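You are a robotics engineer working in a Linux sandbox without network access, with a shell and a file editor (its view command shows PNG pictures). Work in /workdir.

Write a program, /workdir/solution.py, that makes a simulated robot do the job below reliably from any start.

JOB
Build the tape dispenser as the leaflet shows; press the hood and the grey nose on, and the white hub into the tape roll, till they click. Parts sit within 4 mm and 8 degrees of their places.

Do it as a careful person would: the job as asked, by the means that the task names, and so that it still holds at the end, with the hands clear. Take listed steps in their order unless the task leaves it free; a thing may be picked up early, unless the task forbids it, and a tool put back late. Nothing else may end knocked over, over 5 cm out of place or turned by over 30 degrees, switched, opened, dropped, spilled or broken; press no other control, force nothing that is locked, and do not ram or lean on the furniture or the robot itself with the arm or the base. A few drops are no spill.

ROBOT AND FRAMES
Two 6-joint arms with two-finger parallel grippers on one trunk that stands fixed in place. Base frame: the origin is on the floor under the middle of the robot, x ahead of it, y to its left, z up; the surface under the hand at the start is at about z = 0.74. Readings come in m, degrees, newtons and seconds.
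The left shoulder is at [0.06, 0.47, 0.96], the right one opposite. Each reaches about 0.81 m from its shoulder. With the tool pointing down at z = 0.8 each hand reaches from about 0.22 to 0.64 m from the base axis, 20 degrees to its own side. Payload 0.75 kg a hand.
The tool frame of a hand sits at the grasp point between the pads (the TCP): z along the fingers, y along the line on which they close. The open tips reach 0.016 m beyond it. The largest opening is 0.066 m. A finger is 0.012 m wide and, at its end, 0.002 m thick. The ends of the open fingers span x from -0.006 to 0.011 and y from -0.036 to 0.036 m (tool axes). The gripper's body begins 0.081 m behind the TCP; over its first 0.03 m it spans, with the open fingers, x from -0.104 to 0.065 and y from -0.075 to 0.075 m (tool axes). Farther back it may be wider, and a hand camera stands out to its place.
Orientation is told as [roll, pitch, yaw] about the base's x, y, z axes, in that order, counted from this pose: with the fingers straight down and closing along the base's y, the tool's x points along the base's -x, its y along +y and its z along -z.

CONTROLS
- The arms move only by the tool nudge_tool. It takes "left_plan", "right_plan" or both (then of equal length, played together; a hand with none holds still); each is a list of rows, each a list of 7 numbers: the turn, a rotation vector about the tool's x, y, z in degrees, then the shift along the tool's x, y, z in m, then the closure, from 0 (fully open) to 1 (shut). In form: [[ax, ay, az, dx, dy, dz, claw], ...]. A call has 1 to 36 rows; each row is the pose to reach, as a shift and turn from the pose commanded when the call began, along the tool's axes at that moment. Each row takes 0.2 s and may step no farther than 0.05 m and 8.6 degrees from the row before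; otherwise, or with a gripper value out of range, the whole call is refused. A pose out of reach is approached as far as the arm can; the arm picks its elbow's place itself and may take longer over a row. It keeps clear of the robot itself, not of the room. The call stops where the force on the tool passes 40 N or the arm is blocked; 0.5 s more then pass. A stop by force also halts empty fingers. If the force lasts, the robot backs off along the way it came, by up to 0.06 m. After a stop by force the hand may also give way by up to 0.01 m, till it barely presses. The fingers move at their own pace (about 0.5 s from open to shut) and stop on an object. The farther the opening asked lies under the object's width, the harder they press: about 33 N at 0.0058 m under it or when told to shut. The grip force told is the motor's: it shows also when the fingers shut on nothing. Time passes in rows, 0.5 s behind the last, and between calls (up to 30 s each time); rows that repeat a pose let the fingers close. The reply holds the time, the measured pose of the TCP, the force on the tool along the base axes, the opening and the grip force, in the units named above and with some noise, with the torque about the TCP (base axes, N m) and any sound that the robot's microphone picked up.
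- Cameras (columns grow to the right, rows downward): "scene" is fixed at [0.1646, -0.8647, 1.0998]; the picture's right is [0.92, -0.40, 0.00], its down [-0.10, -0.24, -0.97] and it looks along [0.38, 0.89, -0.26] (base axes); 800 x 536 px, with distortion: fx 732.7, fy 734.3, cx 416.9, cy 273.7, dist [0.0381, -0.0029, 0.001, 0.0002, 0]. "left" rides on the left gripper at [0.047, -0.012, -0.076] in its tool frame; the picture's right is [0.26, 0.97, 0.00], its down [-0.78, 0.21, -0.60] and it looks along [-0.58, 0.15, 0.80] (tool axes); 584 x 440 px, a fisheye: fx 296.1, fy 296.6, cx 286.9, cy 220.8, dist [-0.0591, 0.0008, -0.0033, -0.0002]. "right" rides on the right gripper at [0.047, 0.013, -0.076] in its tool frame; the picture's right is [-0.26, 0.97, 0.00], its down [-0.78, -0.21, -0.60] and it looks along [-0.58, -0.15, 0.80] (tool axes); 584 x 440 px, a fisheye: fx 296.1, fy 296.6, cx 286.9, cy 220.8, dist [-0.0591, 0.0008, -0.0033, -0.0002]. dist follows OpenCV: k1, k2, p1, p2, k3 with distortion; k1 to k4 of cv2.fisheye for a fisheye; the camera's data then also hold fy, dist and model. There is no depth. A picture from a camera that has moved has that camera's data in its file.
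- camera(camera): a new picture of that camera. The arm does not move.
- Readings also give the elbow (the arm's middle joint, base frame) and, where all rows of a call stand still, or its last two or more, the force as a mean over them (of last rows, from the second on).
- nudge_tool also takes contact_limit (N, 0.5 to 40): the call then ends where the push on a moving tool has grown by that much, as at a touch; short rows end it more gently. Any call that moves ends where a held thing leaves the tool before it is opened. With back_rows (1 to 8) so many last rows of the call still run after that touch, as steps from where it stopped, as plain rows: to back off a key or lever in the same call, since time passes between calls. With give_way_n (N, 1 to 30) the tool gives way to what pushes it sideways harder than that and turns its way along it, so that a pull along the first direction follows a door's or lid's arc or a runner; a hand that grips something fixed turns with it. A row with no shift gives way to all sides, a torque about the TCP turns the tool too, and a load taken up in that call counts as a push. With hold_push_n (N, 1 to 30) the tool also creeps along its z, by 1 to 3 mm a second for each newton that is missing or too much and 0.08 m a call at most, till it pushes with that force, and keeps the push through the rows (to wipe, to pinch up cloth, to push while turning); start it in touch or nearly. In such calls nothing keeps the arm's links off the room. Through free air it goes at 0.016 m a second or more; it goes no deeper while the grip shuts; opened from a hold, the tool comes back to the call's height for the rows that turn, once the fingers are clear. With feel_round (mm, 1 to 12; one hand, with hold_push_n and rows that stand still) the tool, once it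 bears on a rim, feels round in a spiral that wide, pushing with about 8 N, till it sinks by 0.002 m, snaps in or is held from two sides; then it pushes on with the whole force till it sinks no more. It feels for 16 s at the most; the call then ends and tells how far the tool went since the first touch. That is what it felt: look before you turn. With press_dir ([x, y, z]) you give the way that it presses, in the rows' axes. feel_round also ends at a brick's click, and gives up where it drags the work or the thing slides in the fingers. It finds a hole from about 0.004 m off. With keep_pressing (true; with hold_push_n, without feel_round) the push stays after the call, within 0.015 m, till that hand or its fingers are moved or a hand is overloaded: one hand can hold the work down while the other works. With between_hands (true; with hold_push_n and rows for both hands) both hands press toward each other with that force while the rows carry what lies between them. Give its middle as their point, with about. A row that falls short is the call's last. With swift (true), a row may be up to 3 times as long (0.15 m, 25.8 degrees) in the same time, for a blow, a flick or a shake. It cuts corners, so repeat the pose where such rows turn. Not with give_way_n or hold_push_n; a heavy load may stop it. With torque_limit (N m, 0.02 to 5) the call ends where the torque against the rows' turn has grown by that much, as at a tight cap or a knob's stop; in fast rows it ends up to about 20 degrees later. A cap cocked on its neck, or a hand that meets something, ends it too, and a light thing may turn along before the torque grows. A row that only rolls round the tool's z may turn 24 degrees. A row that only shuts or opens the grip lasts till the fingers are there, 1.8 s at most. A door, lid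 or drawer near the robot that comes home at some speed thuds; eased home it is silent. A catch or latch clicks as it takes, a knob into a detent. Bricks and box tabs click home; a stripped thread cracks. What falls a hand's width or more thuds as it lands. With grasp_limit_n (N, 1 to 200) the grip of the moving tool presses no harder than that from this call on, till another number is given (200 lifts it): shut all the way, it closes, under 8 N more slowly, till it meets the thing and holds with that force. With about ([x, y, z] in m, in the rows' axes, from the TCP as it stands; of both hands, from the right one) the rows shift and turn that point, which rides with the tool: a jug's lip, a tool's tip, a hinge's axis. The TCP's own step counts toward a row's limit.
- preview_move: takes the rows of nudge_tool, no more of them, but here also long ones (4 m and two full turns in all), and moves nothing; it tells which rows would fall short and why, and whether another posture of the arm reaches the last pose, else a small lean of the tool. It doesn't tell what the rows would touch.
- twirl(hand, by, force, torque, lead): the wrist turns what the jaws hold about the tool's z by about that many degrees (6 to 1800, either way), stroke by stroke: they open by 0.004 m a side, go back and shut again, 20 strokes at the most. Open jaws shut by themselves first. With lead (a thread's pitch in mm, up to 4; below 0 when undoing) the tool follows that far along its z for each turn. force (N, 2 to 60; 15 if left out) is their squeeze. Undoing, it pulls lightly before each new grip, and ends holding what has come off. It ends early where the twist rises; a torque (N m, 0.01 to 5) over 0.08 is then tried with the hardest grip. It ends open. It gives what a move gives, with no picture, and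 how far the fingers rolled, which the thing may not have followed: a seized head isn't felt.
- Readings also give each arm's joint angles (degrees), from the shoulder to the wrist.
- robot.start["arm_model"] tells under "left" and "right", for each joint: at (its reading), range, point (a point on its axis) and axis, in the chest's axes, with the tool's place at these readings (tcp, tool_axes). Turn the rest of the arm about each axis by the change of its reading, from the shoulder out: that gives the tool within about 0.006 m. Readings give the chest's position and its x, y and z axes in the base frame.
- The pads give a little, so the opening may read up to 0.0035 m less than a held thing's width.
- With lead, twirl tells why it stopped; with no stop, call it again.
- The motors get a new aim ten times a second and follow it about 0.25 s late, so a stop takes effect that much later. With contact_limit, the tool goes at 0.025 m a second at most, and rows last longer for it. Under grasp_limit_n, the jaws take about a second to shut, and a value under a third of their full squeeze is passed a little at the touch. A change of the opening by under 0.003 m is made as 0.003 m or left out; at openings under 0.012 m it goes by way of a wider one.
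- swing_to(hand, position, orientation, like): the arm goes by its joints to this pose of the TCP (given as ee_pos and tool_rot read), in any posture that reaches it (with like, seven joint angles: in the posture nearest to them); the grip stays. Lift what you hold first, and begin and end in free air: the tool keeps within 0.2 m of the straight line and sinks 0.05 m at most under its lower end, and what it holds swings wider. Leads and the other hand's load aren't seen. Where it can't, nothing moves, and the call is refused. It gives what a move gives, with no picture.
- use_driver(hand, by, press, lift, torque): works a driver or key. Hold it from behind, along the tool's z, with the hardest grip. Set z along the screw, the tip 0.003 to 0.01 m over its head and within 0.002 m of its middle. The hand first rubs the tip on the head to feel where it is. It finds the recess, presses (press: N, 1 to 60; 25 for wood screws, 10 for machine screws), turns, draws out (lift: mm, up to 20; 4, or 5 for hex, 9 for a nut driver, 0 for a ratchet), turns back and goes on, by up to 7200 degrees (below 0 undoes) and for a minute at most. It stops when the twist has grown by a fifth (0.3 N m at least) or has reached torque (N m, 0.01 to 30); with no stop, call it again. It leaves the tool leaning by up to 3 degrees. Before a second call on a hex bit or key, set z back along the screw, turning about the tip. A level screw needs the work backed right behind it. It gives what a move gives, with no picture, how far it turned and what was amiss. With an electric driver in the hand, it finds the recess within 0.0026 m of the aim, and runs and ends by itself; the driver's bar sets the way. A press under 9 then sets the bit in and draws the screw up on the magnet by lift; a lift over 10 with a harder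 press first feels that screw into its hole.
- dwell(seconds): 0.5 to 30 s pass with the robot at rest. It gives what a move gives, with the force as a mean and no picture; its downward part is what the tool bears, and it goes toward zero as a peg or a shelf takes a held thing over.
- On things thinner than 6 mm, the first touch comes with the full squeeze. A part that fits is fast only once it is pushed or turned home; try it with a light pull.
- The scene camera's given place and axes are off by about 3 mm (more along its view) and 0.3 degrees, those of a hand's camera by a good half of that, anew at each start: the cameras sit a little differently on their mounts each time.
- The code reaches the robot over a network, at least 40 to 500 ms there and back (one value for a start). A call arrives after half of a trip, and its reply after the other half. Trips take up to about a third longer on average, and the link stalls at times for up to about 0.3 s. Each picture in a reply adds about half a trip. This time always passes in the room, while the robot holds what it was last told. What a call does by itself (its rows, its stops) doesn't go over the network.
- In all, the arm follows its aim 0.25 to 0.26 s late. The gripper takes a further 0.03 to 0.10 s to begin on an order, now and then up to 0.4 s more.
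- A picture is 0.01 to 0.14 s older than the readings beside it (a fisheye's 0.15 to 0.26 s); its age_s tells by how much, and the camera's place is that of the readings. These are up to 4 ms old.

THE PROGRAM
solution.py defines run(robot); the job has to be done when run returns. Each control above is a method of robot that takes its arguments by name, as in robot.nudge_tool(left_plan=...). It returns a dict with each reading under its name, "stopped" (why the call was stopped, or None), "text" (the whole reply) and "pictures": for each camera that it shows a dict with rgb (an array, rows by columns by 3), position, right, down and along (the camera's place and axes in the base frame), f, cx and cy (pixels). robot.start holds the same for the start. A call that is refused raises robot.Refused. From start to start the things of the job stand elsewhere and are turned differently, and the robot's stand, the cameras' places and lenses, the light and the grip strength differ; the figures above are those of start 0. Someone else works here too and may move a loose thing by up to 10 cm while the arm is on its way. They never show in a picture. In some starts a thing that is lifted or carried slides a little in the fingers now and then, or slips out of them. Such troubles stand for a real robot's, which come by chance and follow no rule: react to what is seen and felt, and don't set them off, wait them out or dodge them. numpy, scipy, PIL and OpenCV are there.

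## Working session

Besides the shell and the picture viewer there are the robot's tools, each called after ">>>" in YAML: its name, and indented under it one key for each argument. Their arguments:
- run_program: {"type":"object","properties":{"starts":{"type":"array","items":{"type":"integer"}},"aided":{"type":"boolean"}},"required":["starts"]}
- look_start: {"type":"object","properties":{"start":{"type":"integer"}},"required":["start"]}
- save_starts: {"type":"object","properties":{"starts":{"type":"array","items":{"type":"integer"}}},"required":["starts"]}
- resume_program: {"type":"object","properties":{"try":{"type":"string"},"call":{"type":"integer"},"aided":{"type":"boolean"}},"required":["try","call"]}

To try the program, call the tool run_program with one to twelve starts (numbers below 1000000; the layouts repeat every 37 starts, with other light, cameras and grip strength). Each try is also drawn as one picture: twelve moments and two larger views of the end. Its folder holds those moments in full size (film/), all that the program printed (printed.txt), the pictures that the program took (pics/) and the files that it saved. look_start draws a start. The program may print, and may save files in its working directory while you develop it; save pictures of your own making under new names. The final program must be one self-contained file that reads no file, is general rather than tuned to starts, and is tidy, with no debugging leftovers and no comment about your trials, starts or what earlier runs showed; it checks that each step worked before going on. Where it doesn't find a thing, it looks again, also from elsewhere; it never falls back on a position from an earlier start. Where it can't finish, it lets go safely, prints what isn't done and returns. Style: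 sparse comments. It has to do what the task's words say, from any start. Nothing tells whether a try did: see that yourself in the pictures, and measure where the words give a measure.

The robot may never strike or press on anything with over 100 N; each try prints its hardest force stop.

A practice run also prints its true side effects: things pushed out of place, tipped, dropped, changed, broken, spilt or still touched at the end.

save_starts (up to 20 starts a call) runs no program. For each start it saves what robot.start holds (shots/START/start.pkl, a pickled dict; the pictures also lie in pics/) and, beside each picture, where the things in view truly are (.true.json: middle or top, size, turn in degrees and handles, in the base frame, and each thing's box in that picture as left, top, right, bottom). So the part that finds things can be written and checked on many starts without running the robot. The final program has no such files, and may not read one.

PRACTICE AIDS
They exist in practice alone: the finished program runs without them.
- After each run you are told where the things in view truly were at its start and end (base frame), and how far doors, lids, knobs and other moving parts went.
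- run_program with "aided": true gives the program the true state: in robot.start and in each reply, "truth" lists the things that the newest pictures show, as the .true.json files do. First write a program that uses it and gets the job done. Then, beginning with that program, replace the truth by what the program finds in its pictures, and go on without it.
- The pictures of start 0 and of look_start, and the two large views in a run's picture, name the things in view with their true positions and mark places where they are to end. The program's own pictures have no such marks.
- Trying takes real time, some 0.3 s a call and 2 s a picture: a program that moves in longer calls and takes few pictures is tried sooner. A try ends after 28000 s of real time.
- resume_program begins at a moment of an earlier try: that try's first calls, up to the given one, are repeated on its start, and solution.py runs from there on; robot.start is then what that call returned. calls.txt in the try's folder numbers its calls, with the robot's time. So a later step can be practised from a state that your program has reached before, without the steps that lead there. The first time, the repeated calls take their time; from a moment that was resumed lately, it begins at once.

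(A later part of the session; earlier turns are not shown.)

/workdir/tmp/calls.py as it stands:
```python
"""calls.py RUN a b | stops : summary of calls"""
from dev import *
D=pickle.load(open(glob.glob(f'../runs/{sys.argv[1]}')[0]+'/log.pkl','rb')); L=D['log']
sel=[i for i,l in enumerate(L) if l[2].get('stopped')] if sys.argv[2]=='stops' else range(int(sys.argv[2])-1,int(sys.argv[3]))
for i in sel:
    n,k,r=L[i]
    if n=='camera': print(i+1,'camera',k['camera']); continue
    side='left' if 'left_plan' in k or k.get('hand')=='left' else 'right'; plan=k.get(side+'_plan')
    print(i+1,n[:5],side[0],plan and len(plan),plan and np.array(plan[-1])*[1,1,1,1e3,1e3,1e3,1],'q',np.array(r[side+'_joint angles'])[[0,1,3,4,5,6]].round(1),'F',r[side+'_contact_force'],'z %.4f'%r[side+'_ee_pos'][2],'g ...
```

```bash
cd /workdir/tmp && python3 calls.py 014_start0 74 80 200 | cut -c1-330; grep -v "TROUBLE\|Trying" ../runs/014_start0/trace.txt | awk -F'[#/]' '$2>66' | cut -c1-170 | head -120
```

```text
74 camera right
75 nudge r 12 [ 0.54  1.6  -2.06 -0.1   1.3   0.25  1.  ] q [ 48.8  44.4  85.7 -76.1  38.4 105.6] F [1.4, 3.3, 3.6] z 0.8159 gap 0.0236  
76 camera right
77 nudge r 3 [-0.3  -0.63  0.68 -0.29  5.19  4.92  1.  ] q [ 48.9  45.3  84.9 -76.3  38.5 105.9] F [-16.2, -17.7, 8.2] z 0.8122 gap 0.0236  
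78 nudge r 3 [0. 0. 0. 0. 0. 0. 1.] q [ 49.8  46.4  83.9 -77.1  41.3 109.5] F [-3.9, -1.7, 3.8] z 0.8100 gap 0.0236  stopped in row 3 (right hand): it sank and bears again, or is held from two sides; the commanded pose is now the measured one
79 nudge r 5 [ -2.23   0.73  -1.35 -35.86  -4.82 -24.9    1.  ] q [ 48.8  41.9  85.8 -72.1  39.3 101.1] F [11.1, 16.4, -11.6] z 0.8352 gap 0.0236  
80 nudge r 7 [ 0.9   1.71 -1.62 39.65 -0.29 23.66  1.  ] q [ 48.8  44.4  85.8 -75.4  38.7 105.2] F [0.9, 1.9, 2.0] z 0.8146 gap 0.0236  
#67/p12 weight route 1.9 1 [('right', 24, False, 'seat', 52)]
#72/p13   grip 0.73 91  [-0.36 -0.09  0.13 -0.05 -0.1   0.13] loc 0.73 gap 0.0236
#74/p14   grip 0.61 126 SLID [-0.1  -0.68  0.07 -0.75 -1.52  1.95] loc 0.67 gap 0.0236
#74/p14   hover [ 0.55 -1.31 18.98  1.86 -1.52 -0.94] foot [1.23 1.07] servo [ 0.21 -0.65 -0.24]
#76/p15   grip 0.66 129  [ 0.06  0.01 -0.05 -0.01  0.02  0.02] loc 0.73 gap 0.0236
#76/p15   hover [ 0.36 -0.91 19.34  0.05 -0.3   0.23] foot [0.51 0.97] servo [ 0.01 -1.15  1.05]
#77/p15   sunk [ 1.6   1.13 16.22  0.24 -0.42  0.1 ] [-16.19 -17.71   8.2 ] 
#78/p15   sunk [ 1.01  0.65 14.29  0.83 -1.7  -2.74] [-8.03 -4.21 10.9 ] 
#81/p16   grip 0.65 128  [-0.15 -0.07 -0.1   0.06 -0.03  0.07] loc 0.69 gap 0.0236
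#81/p16   hover [-1.03 -2.48 18.66 -0.12  0.04  0.12] foot [1.07 2.56] servo [-0.62 -3.02  0.13]
#83/p17   grip 0.65 125  [ 0.01  0.02 -0.07  0.04 -0.02  0.07] loc 0.7 gap 0.0236
#83/p17   hover [-0.69 -1.08 18.56  0.01  0.14 -0.18] foot [0.78 1.14] servo [-0.46 -1.64 -0.26]
#84/p17   sunk [-1.6  -0.33  9.16  0.1   0.37 -0.08] [-10.5 -10.    3.5] 
#85/p17   sunk [-1.23  0.01  2.19  0.11  0.1   0.2 ] [-11.  -11.5   6.1] 
#88/p18   confirm 0.57 118 [-0.15 -0.15  0.18 -0.73 -0.02  0.33] loc 0.74
#88/p18  seated [ 0.33 -0.29  0.18 -0.73 -0.02  0.12] False
#98/p20  inspect weight 2 (np.float64(1.54), 0.92, 325, array([   0.06,   -0.03,    0.05,   96.5 , -151.93,    0.01]))
#98/p20 weight route 1.2 0 [('right', 40, False, 'seat', 20)]
#100/p21   confirm 0.96 103 [ 0.08 -0.01  0.82  0.06  0.13 -0.14] loc 0.71
#103/p22   at grasp [ 0.1   0.05  0.59  0.2   0.03 -0.04]
#105/p23   grip 0.79 120 SLID [-0.64  0.24  1.14 -3.8   1.81 -1.9 ] loc 0.76 gap 0.0394
#107/p24   grip 0.89 165  [-0.31 -0.04  0.14  0.08 -0.08 -0.12] loc 0.75 gap 0.0394
#107/p24 weight route 1.9 1 [('right', 40, False, 'seat', 19)]
#111/p25   grip 0.85 165  [-0.01 -0.02 -0.02  0.11 -0.1  -0.07] loc 0.66 gap 0.0394
#113/p26   grip 0.87 162  [-0.03 -0.02 -0.08  0.09 -0.14 -0.06] loc 0.61 gap 0.0394
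#113/p26   hover [ 1.64  0.33 17.2  -0.64  0.28 -0.24] foot [1.6  0.21] servo [ 1.24  0.64 -1.05]
#115/p27   grip 0.87 162  [ 0.02 -0.   -0.02  0.06 -0.03 -0.05] loc 0.6 gap 0.0394
#115/p27   hover [-0.41 -0.48 17.67 -0.08  0.25 -0.24] foot [0.55 0.59] servo [-0.73 -0.04 -0.56]
#116/p27   sunk [ 0.26  1.09 11.44  0.22 -0.06 -0.09] [-6.2 -4.4  3.5] 
#117/p27   sunk [ 0.46  0.41  0.51  0.09 -0.27  0.13] [6.4 2.2 3.5] 
#120/p28   confirm 0.84 110 [ 0.17  0.27  0.11 -0.18 -0.12 -0.74] loc 0.63
#120/p28  seated [ 0.52  0.63  0.11 -0.18 -0.12 -0.7 ] False
#127/p30  inspect hood 2 (np.float64(0.97), 0.73, 820, array([-0.03,  0.01, -0.25,  0.01, -0.01, -0.05]))
#127/p30 hood route 2.6 0 [('right', 48, False, 'seat', 20)]
#132/p31   confirm 0.81 408 [ 0.05  0.03 -0.18  0.25  0.06  0.17] loc 0.75
#135/p32   at grasp [ 0.53  0.37 -0.82  0.04 -0.1  -0.03]
#137/p33   grip 0.69 473  [-1.22 -0.13 -0.12 -0.26 -0.15  0.01] loc 0.73 gap 0.0464
#139/p34   grip 0.71 472  [ 0.    0.01 -0.01 -0.04 -0.01  0.  ] loc 0.71 gap 0.0464
#139/p34 hood route 1.3 1 [('right', 48, False, 'seat', 20)]
#144/p35   grip 0.69 476  [ 0.05  0.04 -0.05 -0.09  0.08  0.  ] loc 0.7 gap 0.0464
#146/p36   grip 0.68 476  [ 0.01  0.01 -0.02 -0.04  0.12 -0.  ] loc 0.66 gap 0.0464
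#146/p36   hover [-1.01 -2.49 20.66 -0.51  0.36  0.2 ] foot [1.26 2.76] servo [-2.03 -1.96 -1.81]
#148/p37   grip 0.66 474  [ 0.01  0.02 -0.    0.    0.04 -0.03] loc 0.64 gap 0.0464
#148/p37   hover [ 1.65  0.36 22.04  0.1  -0.34  0.17] foot [1.87 0.47] servo [ 1.34  0.66 -0.05]
#150/p38   grip 0.69 475  [-0.01 -0.02  0.02  0.    0.    0.03] loc 0.64 gap 0.0464
#150/p38   hover [ 1.39 -0.09 22.83 -0.28  0.02 -0.4 ] foot [1.6  0.36] servo [1.01 0.61 0.9 ]
#152/p39   grip 0.68 476  [ 0.01  0.   -0.03 -0.01  0.03 -0.  ] loc 0.66 gap 0.0464
#152/p39   hover [-1.92 -1.91 20.68 -0.5   0.51  0.09] foot [2.16 2.13] servo [-2.62 -1.46 -2.  ]
#154/p40   grip 0.67 474  [ 0.08  0.12 -0.11 -0.17  0.08 -0.04] loc 0.65 gap 0.0464
#154/p40   hover [ 1.96  0.79 22.93 -0.01 -0.56 -0.3 ] foot [2.33 0.91] servo [1.61 1.12 0.32]
#156/p41   grip 0.67 475  [ 0.01  0.03 -0.01 -0.06  0.02 -0.01] loc 0.67 gap 0.0464
#156/p41   hover [ 2.02 -0.03 23.46 -0.09 -0.36 -0.11] foot [2.21 0.11] servo [ 1.66 -0.05  1.34]
#157/p41   sunk [-0.22  1.   12.93  0.17 -0.05  0.36] [-0.9 -1.9  4.5] 
#158/p41   sunk [ 0.28  1.37  1.57  0.26 -0.25  0.27] [9.5 4.4 8.5] 
#159/p41   press 3.5 [ 5.   1.1 12.2] [  0.08 -59.51  46.58] 
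#160/p41   press 7.0 [17.2   9.31 13.6 ] [ -0.11 -59.61  46.59] 
#161/p41   press 10.5 [15.9   7.11 17.1 ] [ -0.31 -59.6   46.6 ] 
#162/p41   press 14.0 [-7.5 -3.8 18.2] [ -0.61 -59.89  46.6 ] 
#163/p41   press 17.5 [17.4   9.41 19.9 ] [ -0.9  -60.29  45.71] snap
#167/p42   confirm 0.69 451 [-0.04  0.06  0.04  0.11  0.38  0.05] loc 0.69
#167/p42  seated [ 0.11 -0.16  0.04  0.11  0.38 -0.04] True
#173/p44  inspect nose 2 (np.float64(1.44), 0.55, 375, array([-0.13,  0.15, -0.55, -0.  , -0.04, -0.44]))
#173/p44 nose route 3.8 0 [('right', 25, False, 'seat', 50)]
#177/p45   confirm 0.65 134 [-1.52  0.7  -0.33 -0.55 -2.12 -0.54] loc 0.71
#180/p46   at grasp [-0.97  0.85  0.25  0.03  0.06  0.1 ]
#182/p47   grip 0.71 151  [-0.09 -0.18 -0.55  0.15 -0.33  0.4 ] loc 0.82 gap 0.0244
#184/p48   grip 0.73 202 SLID [ 0.55  0.12  0.18 -0.93  3.74 -0.14] loc 0.75 gap 0.0244
#184/p48 nose route 0.9 1 [('right', 25, False, 'seat', 47)]
#189/p49   grip 0.77 165 SLID [-0.26 -0.1  -0.61  0.96 -3.93  0.55] loc 0.7 gap 0.0244
#191/p50   grip 0.79 165  [-0.04  0.    0.05  0.02  0.02  0.02] loc 0.68 gap 0.0244
#191/p50   hover [ 1.44 -0.39 15.92 -0.14 -0.5   0.22] foot [1.58 0.47] servo [ 0.85 -0.03  1.57]
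#193/p51   grip 0.78 165  [ 0.   -0.01 -0.01  0.02 -0.01  0.02] loc 0.7 gap 0.0244
#193/p51   hover [ 0.33 -0.75 13.47 -0.03  0.3  -0.23] foot [0.3 0.8] servo [ 0.02 -0.53 -0.18]
#194/p51   sunk [-0.67  0.84  5.72  0.19  0.13 -0.13] [6.4 0.2 4.2] 
#195/p51   sunk [-0.48  0.81 -0.46 -0.21  0.17 -0.06] [-21.7   -5.71   5.3 ] 
#196/p51   press 3.5 [-10.1  -1.7   8. ] [ -1.17 -84.27  65.85] 
#197/p51   press 7.0 [ 4.6  2.6 10.4] [ -1.06 -84.29  65.55] 
#198/p51   press 10.5 [ 7.5  2.6 16.4] [ -0.55 -84.4   65.48] 
#199/p51   press 14.0 [ 1.9  1.4 18.4] [ -0.64 -84.38  64.81] snap
#203/p52   confirm 0.75 121 [ 0.52  0.17 -0.94 -0.11 -0.16  0.27] loc 0.7
#203/p52  seated [ 0.1   0.05 -0.94 -0.11 -0.16  0.11] True
#203/p52 roller route 2.9 0 [('right', 14, False, 'seat', 20)]
#208/p53   confirm 0.68 61 [ 0.   -0.04 -0.32 -0.   -0.06 -0.02] loc 0.68
#211/p54   at grasp [-0.39  1.81  0.56 -0.11 -0.25  0.27]
#215/p55   at grasp [-1.16  0.54 -0.67  0.15 -0.16  0.24]
#217/p56   grip 0.63 79  [-0.45 -0.1   0.09 -0.06 -0.05  0.03] loc 0.62 gap 0.0126
#219/p57   grip 0.69 80  [ 0.    0.02 -0.   -0.    0.01 -0.01] loc 0.72 gap 0.0126
#219/p57 roller route 0.9 1 [('right', 14, False, 'seat', 22)]
#223/p58   grip 0.72 75 SLID [-0.18 -0.28  0.43 -0.89  0.26  0.84] loc 0.76 gap 0.0126
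#225/p59   grip 0.7 76  [-0.01  0.01 -0.06 -0.02 -0.02  0.05] loc 0.73 gap 0.0126
#225/p59   hover [ 0.19  0.11 14.46  0.    0.05  0.31] foot [0.22 0.18] servo [0.6  0.98 1.75]
#226/p59   sunk [-0.37  0.5   4.7  -0.   -0.09  0.01] [5.6 4.4 6.3] 
#227/p59   sunk [-0.76  1.15  4.1  -0.   -0.18 -0.13] [-14.7  -11.51   2.8 ] 
#230/p60   confirm 0.71 50 [-0.28  0.04 -0.03 -0.   -0.02  0.54] loc 0.73
#230/p60  seated [-0.51  0.23 -0.03 -0.   -0.02  0.48] False
#230/p60 side plate route 3.9 0 [('left', 6, False, 'seat', 50)]
#234/p61   confirm 0.58 233 [ 0.35 -1.99 -0.37 -0.36 -0.17  0.17] loc 0.6
#237/p62   at grasp [-0.47 -2.52 -0.09  0.14 -0.18  0.1 ]
#241/p63   at grasp [ 0.38  0.64 -0.35 -0.03 -0.23 -0.02]
#243/p64   grip 0.48 141  [-0.53  0.23 -0.71  0.36  0.13 -0.33] loc 0.59 gap 0.0048
#245/p65   grip 0.54 216  [ 0.43  0.01  0.   -0.26  0.09  0.38] loc 0.6 gap 0.0048
#245/p65 side plate route 2.8 1 [('left', 6, False, 'seat', 50)]
#249/p66   grip 0.52 217  [ 0.03 -0.06  0.21  0.24 -0.04  0.11] loc 0.64 gap 0.0048
#251/p67   grip 0.56 217  [-0.02 -0.01 -0.18  0.01  0.11 -0.02] loc 0.65 gap 0.0048
#251/p67   hover [-3.98 -1.8  16.39 -0.27  0.47  0.13] foot [4.4 2. ] servo [-2.85  0.11 -2.37]
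#253/p68   grip 0.61 217  [ 0.2   0.04  0.11 -0.06  0.04 -0.09] loc 0.63 gap 0.0048
#253/p68   hover [-2.16  0.84 16.21  0.4   0.25  0.18] foot [2.47 1.13] servo [-1.58  0.62 -1.84]
#255/p69   grip 0.64 217  [-0.01 -0.    0.21  0.04 -0.06  0.06] loc 0.64 gap 0.0048
#255/p69   hover [-0.51 -0.49 19.   -0.32  0.13 -0.12] foot [0.69 0.73] servo [ 0.64 -0.5   0.88]
#256/p69   sunk [ 1.3  -0.7  13.18 -0.53 -0.2   0.08] [-0.6 -0.1  5.4] 
#257/p69   sunk [ 4.59 -1.86 -0.65 -1.82 -0.09  1.23] [-1.97  1.08 11.59] 
#258/p69   sunk [ 0.77 -0.97 -0.53  0.19 -1.67 -0.5 ] [ 7.  -5.  -5.1] 
#261/p70   confirm 0.53 221 [ 0.13 -0.65 -0.16  0.17 -0.19  0.07] loc 0.62
#261/p70  seated [ 0.08 -1.88 -0.16  0.17 -0.19 -0.13] False
#269/p72  inspect side plate 2 (np.float64(0.74), 0.67, 369, array([-0.02,  0.  , -0.15, -0.02,  0.01, -0.08]))
#273/p74 survey left 0.131 0.296 1
#273/p74 side plate candidates [(np.float64(0.27), 0.12, array([-290.,    1.,   32.])), (np.float64(0.18), 0.09, array([-275.,  102.,   31.]))]
#276/p75 survey left 0.076 0.208 1
#276/p75 side plate candidates [(np.float64(0.29), 0.08, array([-290.,   43.,   31.])), (np.float64(0.19), 0.07, array([-273.,  124.,   32.]))]
#278/p76 survey left 0.058 0.156 1
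```

```bash
cd /workdir && ls && wc -l src/*
```

```text
__pycache__
build.sh
pics
runs
shots
solution.py
src
start0
tmp
versions
   231 src/a_geom.py
    85 src/b_models.py
   301 src/c_vision.py
    70 src/d_kin.py
   241 src/e_arm.py
   147 src/f_parts.py
   284 src/g_bench.py
   308 src/h_plan.py
   125 src/i_find.py
   321 src/j_job.py
  2113 total
```

```bash
cd /workdir && cat src/a_geom.py src/d_kin.py src/e_arm.py
```

```text
"""Builds the tape dispenser with two arms, guided by shape models fitted to the camera pictures."""
import contextlib
import copy
import itertools

import cv2
import numpy as np
from scipy.linalg import block_diag
from scipy.ndimage import gaussian_filter1d
from scipy.spatial import ConvexHull
from scipy.spatial.transform import Rotation

MM = 1e-3
DEG = np.pi / 180
X, Y, Z = np.eye(3)


# ---------------------------------------------------------------- poses

def unit(v):
    v = np.asarray(v, float)
    return v / np.maximum(np.linalg.norm(v, axis=-1, keepdims=True), 1e-12)


def skew(v):
    return np.array([[0, -v[2], v[1]], [v[2], 0, -v[0]], [-v[1], v[0], 0]])


def rot(v):
    angle = np.linalg.norm(v)
    if angle < 1e-12:
        return np.eye(3)
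    k = skew(np.asarray(v) / angle)
    return np.eye(3) + np.sin(angle) * k + (1 - np.cos(angle)) * k @ k


def rotvec(R):
    return Rotation.from_matrix(R[:3, :3]).as_rotvec()


def pose(p=(0, 0, 0), R=None):
    T = np.eye(4)
    T[:3, 3] = p
    if R is not None:
        T[:3, :3] = R
    return T


def inv(T):
    return pose(-T[:3, :3].T @ T[:3, 3], T[:3, :3].T)


def apply(T, P):
    return np.asarray(P) @ T[:3, :3].T + T[:3, 3]


def shifted(T, v):
    return pose(v) @ T


def motion(step, pivot):
    """The motion that turns by step[3:] about the pivot and shifts by step[:3]."""
    R = rot(step[3:])
    return pose(pivot + step[:3] - R @ pivot, R)


def difference(A, B, pivot):
    """The step whose motion about the pivot takes B to A."""
    M = A @ inv(B)
    return np.r_[apply(M, pivot) - pivot, rotvec(M)]


def blend(A, B, s):
    return motion(s * difference(B, A, A[:3, 3]), A[:3, 3]) @ A


def angle_between(a, b):
    return np.arccos(np.clip(unit(a) @ unit(b), -1, 1))


def spread(shift, turn):
    """A covariance of a step from deviations in mm and degrees."""
    return np.diag(np.r_[np.broadcast_to(shift, 3) * MM, np.broadcast_to(turn, 3) * DEG] ** 2)


# ---------------------------------------------------------------- solids

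class Prism:
    """An outline with holes (mm), drawn out along the z of its frame. Bevels: lower, upper and upright edges."""

    def __init__(self, outline, lo, hi, paint, holes=(), frame=np.eye(4), bevel=0.0, spacing=1.0):
        loops = []
        for k, loop in enumerate([outline, *holes]):
            loop = np.array(loop, float) * MM
            after = np.roll(loop, -1, 0)
            anticlockwise = np.sum(loop[:, 0] * after[:, 1] - loop[:, 1] * after[:, 0]) > 0
            loops.append(loop if anticlockwise == (k == 0) else loop[::-1])
        self.corner = np.vstack(loops)
        self.side = np.vstack([np.roll(loop, -1, 0) - loop for loop in loops])
        before = np.vstack([loop - np.roll(loop, 1, 0) for loop in loops])
        self.normal, self.normal_before = (unit(np.c_[s[:, 1], -s[:, 0], 0 * s[:, 0]]) for s in (self.side, before))
        self.lo, self.hi, self.paint, self.frame = lo * MM, hi * MM, paint, frame
        self.bevel, self.spacing = np.broadcast_to(bevel, 3) * MM, spacing * MM
        self.points = apply(frame, np.vstack([np.c_[self.corner, np.full(len(self.corner), z)] for z in (self.lo, self.hi)]))
        self.centre = (self.points.min(0) + self.points.max(0)) / 2
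        self.radius = np.linalg.norm(self.points - self.centre, axis=1).max()

    def edges(self):
        """Rows of: point, run, the normals of both faces, bevel."""
        rows = []
        for c, s, n, m in zip(self.corner, self.side, self.normal, self.normal_before):
            lines = (np.r_[c, self.lo], np.r_[s, 0], -Z), (np.r_[c, self.hi], np.r_[s, 0], Z), (np.r_[c, self.lo], Z * (self.hi - self.lo), m)
            for (a, run, other), bevel in zip(lines, self.bevel):
                length = np.linalg.norm(run)
                count = max(1, round(length / self.spacing))
                t = (np.arange(count) + 0.5) / count
                t = t[np.minimum(t, 1 - t) * length > 0.8 * self.bevel.max()] if length > 4 * self.bevel.max() else t
                rest = np.r_[(np.array([run / count, n, other]) @ self.frame[:3, :3].T).ravel(), bevel]
                rows.append(np.c_[apply(self.frame, a + t[:, None] * run), np.tile(rest, (len(t), 1))])
        return np.vstack(rows)

    def cast(self, origin, rays):
        R = self.frame[:3, :3]
        o, d = (origin - self.frame[:3, 3]) @ R, rays @ R
        to, e = self.corner - o[:2], self.side
        det = d[:, :1] * e[:, 1] - d[:, 1:2] * e[:, 0] + 1e-15
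        t = (to[:, 0] * e[:, 1] - to[:, 1] * e[:, 0]) / det
        s = (d[:, 1:2] * to[:, 0] - d[:, :1] * to[:, 1]) / det
        crosses = (s >= 0) & (s < 1) & (t > 0)
        z = o[2] + t * d[:, 2:]
        wall = np.where(crosses & (z >= self.lo) & (z <= self.hi), t, np.inf)
        first = wall.argmin(1)
        depth, normal = wall[np.arange(len(d)), first], self.normal[first]
        if not self.lo < o[2] < self.hi:
            above = o[2] >= self.hi
            cap = ((self.hi if above else self.lo) - o[2]) / (d[:, 2] + 1e-15)
            on_cap = (cap > 0) & ((crosses & (t > cap[:, None])).sum(1) % 2 == 1)
            depth = np.where(on_cap, cap, depth)
            normal[on_cap] = Z if above else -Z
        return depth, normal @ R.T

    def distance(self, P):
        P = (P - self.frame[:3, 3]) @ self.frame[:3, :3]
        dx, dy = P[:, :1] - self.corner[:, 0], P[:, 1:2] - self.corner[:, 1]
        ex, ey = self.side.T
        t = np.clip((dx * ex + dy * ey) / (ex * ex + ey * ey), 0, 1)
        flat = np.hypot(dx - t * ex, dy - t * ey).min(1)
        inside = (((dy >= 0) != (dy >= ey)) & (dx < dy * ex / (ey + 1e-15))).sum(1) % 2 == 1
        flat[inside] *= -1
        tall = np.maximum(self.lo - P[:, 2], P[:, 2] - self.hi)
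        return np.hypot(np.maximum(flat, 0), np.maximum(tall, 0)) + np.minimum(np.maximum(flat, tall), 0)


class Hull:
    """The convex hull of points (mm)."""

    def __init__(self, points, paint, with_edges=False):
        self.points, self.paint, self.with_edges = np.array(points, float) * MM, paint, with_edges
        self.hull = ConvexHull(self.points)
        self.planes = np.unique(self.hull.equations.round(6), axis=0)
        self.centre = (self.points.min(0) + self.points.max(0)) / 2
        self.radius = np.linalg.norm(self.points - self.centre, axis=1).max()

    def edges(self):
        rows = [np.zeros((0, 13))]
        for i, j in itertools.combinations(range(len(self.points) if self.with_edges else 0), 2):
            faces = np.isin(self.hull.simplices, (i, j)).sum(1) == 2
            normals = self.hull.equations[faces, :3]
            if len(normals) == 2 and normals[0] @ normals[1] < 0.95:
                run = self.points[j] - self.points[i]
                count = max(1, round(np.linalg.norm(run) / MM))
                t = (np.arange(count)[:, None] + 0.5) / count
                rows.append(np.c_[self.points[i] + t * run, np.tile(np.r_[run / count, normals.ravel(), 0], (count, 1))])
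        return np.vstack(rows)

    def surface(self, spacing):
        """Points all over it, about so many mm apart."""
        points = []
        for a, b, c in self.points[self.hull.simplices]:
            n = int(np.linalg.norm([b - a, c - a, c - b], axis=1).max() / (0.7 * spacing * MM)) + 1
            i, j = np.triu_indices(n + 1)
            points.append(a + np.outer(i, b - a) / n + np.outer(n - j, c - a) / n)
        points = np.vstack(points)
        return np.vstack([self.points, points[np.unique(np.rint(points / (spacing * MM)), axis=0, return_index=True)[1]]])

    def cast(self, origin, rays):
        closing = rays @ self.planes[:, :3].T + 1e-15
        t = -(self.planes[:, :3] @ origin + self.planes[:, 3]) / closing
        entry = np.where(closing < 0, t, -np.inf)
        near, far = entry.max(1), np.where(closing > 0, t, np.inf).min(1)
        return np.where((near < far) & (near > 0), near, np.inf), self.planes[entry.argmax(1), :3]

    def distance(self, P):
        return (P @ self.planes[:, :3].T + self.planes[:, 3]).max(1)


class Shape:
    def __init__(self, *solids):
        self.solids = solids
        self.edges = np.vstack([s.edges() for s in solids])
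        self.points = np.vstack([s.points for s in solids])
        self.low, self.high = self.points.min(0), self.points.max(0)
        self.centres = np.array([s.centre for s in solids])
        self.radii = np.array([s.radius for s in solids])

    def distance(self, P, within=0.03):
        best = np.full(len(P), within)
        near = np.linalg.norm(P[:, None] - self.centres, axis=2) < self.radii + within
        for k in np.flatnonzero(near.any(0)):
            best[near[:, k]] = np.minimum(best[near[:, k]], self.solids[k].distance(P[near[:, k]]))
        return best


def rectangle(width, length, x=0.0, y=0.0):
    return [(x + a * width / 2, y + b * length / 2) for a, b in ((-1, -1), (1, -1), (1, 1), (-1, 1))]


def circle(diameter, x=0.0, y=0.0, sides=40):
    a = np.arange(sides) * 2 * np.pi / sides
    r = diameter / (1 + np.cos(np.pi / sides))
    return np.c_[x + r * np.cos(a), y + r * np.sin(a)]


def mirrored(half):
    return list(half) + [(-a, b) for a, b in reversed(half)]


def block(width, length, lo, hi, paint, x=0.0, y=0.0, **more):
    return Prism(rectangle(width, length, x, y), lo, hi, paint, **more)


# ---------------------------------------------------------------- the arms' geometry

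DOWN = np.diag([-1.0, 1.0, -1.0])


def about_y(a):
    c, s = np.cos(a), np.sin(a)
    return np.array([[c, 0, s], [0, 1, 0], [-s, 0, c]])


def about_z(a):
    c, s = np.cos(a), np.sin(a)
    return np.array([[c, -s, 0], [s, c, 0], [0, 0, 1]])


def read_pose(reply, side):
    return pose(reply[side + "_ee_pos"], Rotation.from_euler("xyz", reply[side + "_tool_rot"], degrees=True).as_matrix() @ DOWN)


class Chain:
    """Waist, shoulder, elbow and a three-joint wrist, in the base frame."""

    def __init__(self, model, chest):
        joints = [0, 1, 3, 4, 5, 6]
        point = np.array(model["point"])[joints]
        self.signs = np.where(np.arange(6) % 3 == 0, np.sign(model["axis"][0][2]), 1.0)
        self.signs[5] = self.signs[0]
        self.low, self.high = np.sort(np.array(model["range"])[joints] * self.signs[:, None] * DEG, 1).T
        self.shoulder = point[1] + np.round(chest, 3)
        upper = point[2] - point[1]
        self.upper, self.fore, self.hand = (np.linalg.norm(v) for v in (upper, point[4] - point[2], model["tcp"] - point[4]))
        waist = model["at"][0] * self.signs[0] * DEG
        self.crook = np.arctan2(upper @ about_z(waist)[:, 0], upper[2]) - model["at"][1] * DEG

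    def links(self, q):
        """The tool's pose, and each joint's place and axis."""
        R0 = about_z(q[0])
        elbow = self.shoulder + R0 @ about_y(q[1] + self.crook)[:, 2] * self.upper
        R2 = R0 @ about_y(q[1] + q[2])
        wrist = elbow + R2[:, 2] * self.fore
        R4 = R2 @ about_z(q[3]) @ about_y(q[4])
        tool = pose(wrist + R4[:, 2] * self.hand, R4 @ about_z(q[5]))
        return (tool, np.array([self.shoulder, self.shoulder, elbow, wrist, wrist, wrist]),
                np.array([Z, R0[:, 1], R0[:, 1], R2[:, 2], R4[:, 1], R4[:, 2]]))

    def tool(self, q):
        return self.links(q)[0]

    def jacobian(self, q, point=None):
        tool, places, axes = self.links(q)
        return np.vstack([np.cross(axes, (tool[:3, 3] if point is None else point) - places).T, axes.T])

    def solve(self, T):
        """Joint angles for one pose or many, with the wrist bent forward; NaN out of reach."""
        x, y, z = np.moveaxis(T[..., :3, 3] - T[..., :3, 2] * self.hand - self.shoulder, -1, 0)
        bend = (x * x + y * y + z * z - self.upper ** 2 - self.fore ** 2) / (2 * self.upper * self.fore)
        bend = np.arccos(np.where(np.abs(bend) < 1, bend, np.nan))
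        lean = np.arctan2(np.hypot(x, y), z) - np.arctan2(self.fore * np.sin(bend), self.upper + self.fore * np.cos(bend))
        waist = np.arctan2(y, x)
        c, s, cw, sw = (f(a)[..., None] for a in (lean + bend, waist) for f in (np.cos, np.sin))
        outward, across = cw * T[..., 0, :3] + sw * T[..., 1, :3], cw * T[..., 1, :3] - sw * T[..., 0, :3]
        under, along = c * outward - s * T[..., 2, :3], s * outward + c * T[..., 2, :3]
        return np.stack([waist, lean - self.crook, bend + self.crook, np.arctan2(across[..., 2], under[..., 2]),
                         np.arccos(np.clip(along[..., 2], -1, 1)), np.arctan2(along[..., 1], -along[..., 0])], -1)

    def slack(self, q):
        """The least angle that is left to a joint's stop. The shoulder needs little, so its angle counts fourfold."""
        return (np.minimum(q - self.low, self.high - q) * (1, 4, 1, 1, 1, 1)).min(-1)


# ---------------------------------------------------------------- moving an arm

FULL_GAP = 0.066
LONGEST_SPAN = 0.598
# How far each joint trails its aim (degrees) when it last went down or up in angle,
# by: 1, the elbow's reach, the wrist's reach, the lever of the tool about the joint. A load adds its sag per N m.
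LAG = np.array([[(-0.17, 0, 0, 0), (-1.25, -3.76, -0.79, -0.33), (-0.13, 3.85, -3.85, 1.08), (-0.2, 0, 0, -2.6), (-0.22, 0, 0, -1.1), (-0.28, 0, 0, 0)],
                [(0.17, 0, 0, 0), (0.19, -2.09, 1.45, -1.39), (0.69, 1.33, -1.33, -0.74), (0.2, 0, 0, -2.6), (0.36, 0, 0, -1.1), (0.28, 0, 0, 0)]]) * DEG
SAG = np.array([(0, -0.5, -0.1, -2, -1.7, 0), (0, -0.2, -0.1, -1.6, -1.2, 0)]) * DEG
STIFFNESS = np.array([45, 265, 227, 50, 37, 10])
JOINTS = np.arange(6)
WOBBLE = np.array([0.1, 0.12, 0.15, 0.25, 0.25, 0.3]) * DEG


class Trouble(Exception):
    """A step went wrong in a way that a new attempt may mend."""


class NoRoute(Trouble):
    """No hand can bring a part to its place."""


class Arm:
    """One arm. Its pictures teach it how far its joints truly stand from their readings."""

    def __init__(self, robot, side, origin):
        start = robot.start
        self.robot, self.side, self.to_work = robot, side, inv(origin)
        self.chain = Chain(start["arm_model"][side], start["chest position"])
        self.q = self.chain.solve(read_pose(start, side))
        self.way, self.bias, self.claw = np.ones(6, int), np.zeros((2, 6)), 0.0
        # The error: lasting and passing offsets of the joints, and a shift of the whole arm.
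        self.error = np.zeros(15)
        self.doubt = np.diag(np.r_[np.array([1, 1.2, 1.5, 3, 2.5, 3.5]) * DEG, WOBBLE, np.full(3, 6 * MM)] ** 2)
        self.take_readings(start)
        self.aim, self.adrift = self.q.copy(), False
        self.lens = View(start["pictures"][side])
        self.told_mount = self.mount = inv(read_pose(start, side)) @ self.lens.told
        self.held, self.balance, self.heard = None, WOOD_TINT, ""

    def take_readings(self, reply):
        q = self.chain.solve(read_pose(reply, self.side))
        rough = np.array(reply[self.side + "_joint angles"])[[0, 1, 3, 4, 5, 6]] * self.chain.signs * DEG
        q = q if np.abs(q - rough).max() < 2 * DEG else rough
        keep = np.exp(-np.abs(q - self.q).sum() / (80 * DEG) - 0.01)
        fade = np.r_[np.ones(6), np.full(6, keep), np.ones(3)]
        self.error *= fade
        self.doubt = self.doubt * np.outer(fade, fade) + np.diag(np.r_[np.zeros(6), (1 - keep ** 2) * WOBBLE ** 2, np.full(3, 0.15 * MM) ** 2])
        self.q, self.gap = q, reply[self.side + "_finger_gap"]
        self.force = self.to_work[:3, :3] @ reply.get(self.side + "_mean force", reply[self.side + "_contact_force"])

    def tool_at(self, q):
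        """Where the tool truly is, in the work frame, at these readings."""
        return self.to_work @ shifted(self.chain.tool(q + self.error[:6] + self.error[6:12]), self.error[12:])

    @property
    def tool(self):
        return self.tool_at(self.q)

    @property
    def shoulder(self):
        return apply(self.to_work, self.chain.shoulder)

    @property
    def clicked(self):
        return "snap" in self.heard or "click" in self.heard

    def solve(self, T):
        return self.chain.solve(pose(-self.error[12:]) @ inv(self.to_work) @ T) - self.error[:6] - self.error[6:12]

    def strain(self, T, ease=0):
        """How awkward one pose of the tool or each of many is; infinite where it can't be had."""
        q = self.solve(T)
        span = (self.chain.upper + self.chain.fore) * np.cos((q[..., 2] - self.chain.crook) / 2)
        slack, tilt = self.chain.slack(q), np.arccos(np.clip(-T[..., 2, 2], -1, 1))
        excess = np.stack([(span - 0.53) / 0.04, (0.33 - span) / 0.05, (40 * DEG - q[..., 4]) / (15 * DEG),
                           (20 * DEG - slack) / (10 * DEG), (np.abs(q[..., 3]) - 80 * DEG) / (30 * DEG), tilt / (70 * DEG)])
        lowest = (T[..., 2, :3] @ HAND_CORNERS.T).min(-1) + T[..., 2, 3]
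        able = (span < LONGEST_SPAN + 3 * MM * ease) & (span > 0.24) & (lowest > TABLE_LEVEL + 4 * MM)
        able &= (q[..., 4] > (17 - 4 * ease) * DEG) & (slack > (6 - 3 * ease) * DEG)
        return np.where(able, (np.maximum(excess, 0) ** 2).sum(0), np.inf)

    def sensitivity(self):
        J = self.chain.jacobian(self.q + self.error[:6])
        return np.kron(np.eye(2), self.to_work[:3, :3]) @ np.c_[J, J, np.eye(6, 3)]

    def tool_doubt(self):
        H = self.sensitivity()
        return H @ self.doubt @ H.T

    def learn(self, tool, cov):
        """Takes in a measured pose of the tool."""
        before, doubt = self.error, self.doubt
        for _ in range(3):
            H = self.sensitivity()
            gain = doubt @ H.T @ np.linalg.inv(H @ doubt @ H.T + cov)
            self.error = before + gain @ (difference(tool, self.tool, self.tool[:3, 3]) + H @ (self.error - before))
        self.doubt = doubt - gain @ H @ doubt

    def lag(self, q, way):
        tool, places, axes = self.chain.links(q)
        elbow, wrist = np.hypot(*(places[2:4] - places[0]).T[:2])
        levers = (np.cross(tool[:3, 3] - places, -Z) * axes).sum(1)
        model, sag = LAG[way, JOINTS], SAG[way, JOINTS] * (self.held.kind.load if self.held else 0)
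        elbow *= np.sign((places[2] - places[0]) @ about_z(q[0])[:, 0])
        return model[:, :3] @ [1, elbow, wrist] + (model[:, 3] + sag) * levers + self.bias[way, JOINTS]

    def send(self, aims, gap=None, **options):
        """Plays joint aims as rows. Tells whether all of them ran."""
        self.claw = self.claw if gap is None else float(np.clip(1 - gap / FULL_GAP, 0, 1))
        rows, last = [], self.aim
        for aim in aims:
            step = difference(self.chain.tool(aim), self.chain.tool(last), self.chain.tool(last)[:3, 3])
            parts = int(max(np.linalg.norm(step[:3]) / 0.047, np.linalg.norm(step[3:]) / (8.2 * DEG))) + 1
            rows += [last + (aim - last) * (k + 1) / parts for k in range(parts)]
            last = aim
        while rows:
            back = inv(self.chain.tool(self.aim))
            steps = list(itertools.takewhile(lambda T: np.trace(T[:3, :3]) > -0.7, (back @ self.chain.tool(aim) for aim in rows[:36])))
            plan = [[*(rotvec(T) / DEG).tolist(), *T[:3, 3].tolist(), self.claw] for T in steps]
            reply = self.robot.nudge_tool(**{self.side + "_plan": plan}, **options)
            self.aim, rows = rows[len(plan) - 1], rows[len(plan):]
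            self.take_readings(reply)
            self.heard += str(reply.get("heard", ""))
            if reply["stopped"] or any("out of reach" in key for key in reply):
                self.aim, self.adrift = self.q.copy(), True
                return False
        return True

    def aims_along(self, points):
        """Aims that take the joints through the points in spite of their friction, and each joint's last run."""
        aims, aim, anchor, run = [], self.aim, self.q.copy(), np.zeros(6)
        for q in points:
            onward = (q > anchor) == self.way
            moving = (np.abs(q - anchor) > 0.06 * DEG) | (onward & (run > 0))
            run = np.where(moving, run * onward + np.abs(q - anchor), run)
            self.way = np.where(moving, q > anchor, self.way).astype(int)
            aim, anchor = np.where(moving, q + self.lag(q, self.way), aim), np.where(moving, q, anchor)
            aims.append(aim)
        return aims, run

    def rows_through(self, points, speed):
        """Points a row apart along a line of joint angles, slowing down at its end."""
        points = np.array(points)
        poses = [self.chain.tool(q) for q in points]
        steps = np.array([difference(b, a, a[:3, 3]) for a, b in zip(poses, poses[1:])])
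        turned = np.maximum(np.linalg.norm(steps[:, 3:], axis=1), np.abs(np.diff(points, axis=0)).max(1))
        along = np.r_[0, np.cumsum(np.maximum(np.linalg.norm(steps[:, :3], axis=1), 0.27 * turned) + 1e-9)]
        pace = np.ones(max(1, int(np.ceil(along[-1] / (0.2 * speed)))) + 2 * (speed > 0.05))
        if speed > 0.05:
            pace[0], pace[-2:] = 0.6, (0.6, 0.25)
        marks = np.cumsum(pace) / pace.sum() * along[-1]
        return list(np.array([np.interp(marks, along, points[:, j]) for j in JOINTS]).T)

    def play(self, rows, free=True, gap=None):
        """Moves through joint angles a row apart. In free air it learns from what it falls short."""
        aims, run = self.aims_along(rows)
        if not self.send(aims, gap):
            raise Trouble(f"the {self.side} arm was stopped on its way")
        self.last_miss = difference(self.tool, self.tool_at(rows[-1]), self.tool[:3, 3])  # DEV
        MOVES.append(dict(side=self.side, goal=rows[-1], q=self.q, aim=self.aim, way=self.way, run=run, free=free, adrift=self.adrift, held=self.held and self.held.name, speed=0.025 if len(rows) > 1 and np.abs(rows[-1] - rows[-2]).max() > 0.8 * np.abs(rows[-2] - rows[-3 % len(rows)]).max() else 0.1, bias=self.bias.copy()))  # DEV
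        if free:
            miss = np.clip(rows[-1] - self.q, -1.5 * DEG, 1.5 * DEG) * (run > 0.25 * DEG)
            self.bias[self.way, JOINTS] += 0.55 * miss
            self.bias[1 - self.way, JOINTS] += 0.15 * miss

    def follow(self, points, speed=0.18, free=True, gap=None):
        self.play(self.rows_through([self.q, *points], speed), free, gap)

    def line(self, start, end):
        """Joint angles along a straight line of the tool."""
        step = difference(end, start, start[:3, 3])
        count = int(max(np.linalg.norm(step[:3]) / 0.012, np.linalg.norm(step[3:]) / (5 * DEG))) + 1
        points = self.solve(np.array([blend(start, end, k / count) for k in range(count + 1)]))
        if not (self.chain.slack(points).min() > DEG and np.abs(np.diff(points, axis=0)).max() < 40 * DEG):
            raise Trouble(f"the {self.side} arm can't reach that far")
        return list(points[1:])

    def glide(self, T, speed=0.04, free=True):
        self.follow(self.line(self.tool, T), speed, free)

    def approach(self, T, out, distance=0.016):
        """Comes slowly to a pose, each joint from its own side, so that friction acts alike every time."""
        goal, near, far = (self.solve(shifted(T, out * d)) for d in (0, 0.4 * distance, distance))
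        if not self.chain.slack(np.array([goal, far])).min() > DEG:
            raise Trouble(f"the {self.side} arm can't reach that far")
        side = np.where(far - goal > 1.2 * WOBBLE, 1, -1)
        far, near = (goal + side * np.maximum(np.abs(q - goal), least * WOBBLE) for q, least in ((far, 3.5), (near, 0.8)))
        self.play(self.rows_through([self.q, far], 0.04) + [far] + self.rows_through([far, near, goal], 0.025))

    def press(self, limit):
        """Presses straight down, harder and harder, till something clicks. Each joint takes its share, so that nothing is pushed aside."""
        rest, force = self.aim, 0.0
        bend = self.chain.jacobian(self.q)[2] / -STIFFNESS
        while not self.clicked and self.force[2] < limit and force < 2.5 * limit:
            force += 3.5
            ran = self.send([rest + bend * force] * 2)
            trace('  press', force, self.force, (self.tool[:3, 3] * 1e3), self.heard)  # DEV
            if not ran:
                return
        self.send([(self.aim + rest) / 2, rest])

    def feel_round(self, force, width):
        down = -self.tool[2, :3]
        self.send([self.aim] * 3, hold_push_n=force, press_dir=down.tolist(), feel_round=width)
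        self.aim, self.adrift = self.q + self.lag(self.q, self.way), True

    def swing(self, q):
        """Goes through free air by the robot's own joint move, which also makes the aim known again."""
        T = self.chain.tool(q)
        angles = Rotation.from_matrix(T[:3, :3] @ DOWN).as_euler("xyz", degrees=True)
        like = np.insert(q * self.chain.signs / DEG, 2, 0)
        reply = self.robot.swing_to(hand=self.side, position=T[:3, 3].tolist(), orientation=angles.tolist(), like=like.tolist())
        self.way, self.q = np.where(np.abs(q - self.aim) > DEG, q > self.q, self.way).astype(int), q
        self.take_readings(reply)
        self.aim, self.adrift = q, bool(reply["stopped"])

    def anchor(self):
        """Makes the aim known again after a stop."""
        if self.adrift:
            with contextlib.suppress(self.robot.Refused):
                self.swing(self.aim)

    def set_gap(self, gap, **options):
        self.send([self.aim] * 3, gap, **options)

    def picture(self):
        view = View(self.robot.camera(camera=self.side)["pictures"][self.side])
        return self.place_view(view)

    def place_view(self, view):
        """Gives a picture of the hand's camera its place in the work frame."""
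        q = self.chain.solve(view.told @ inv(self.told_mount))
        self.q = q if np.abs(q - self.q).max() < 5 * DEG else self.q
        view.pose, view.balance, view.arm = self.tool @ self.mount, self.balance, self
        view.hiding = fingers(self.gap, inv(self.mount))
        if self.held:
            view.hiding.append((self.held.shape, inv(self.mount) @ self.held.grip))
        return view
```

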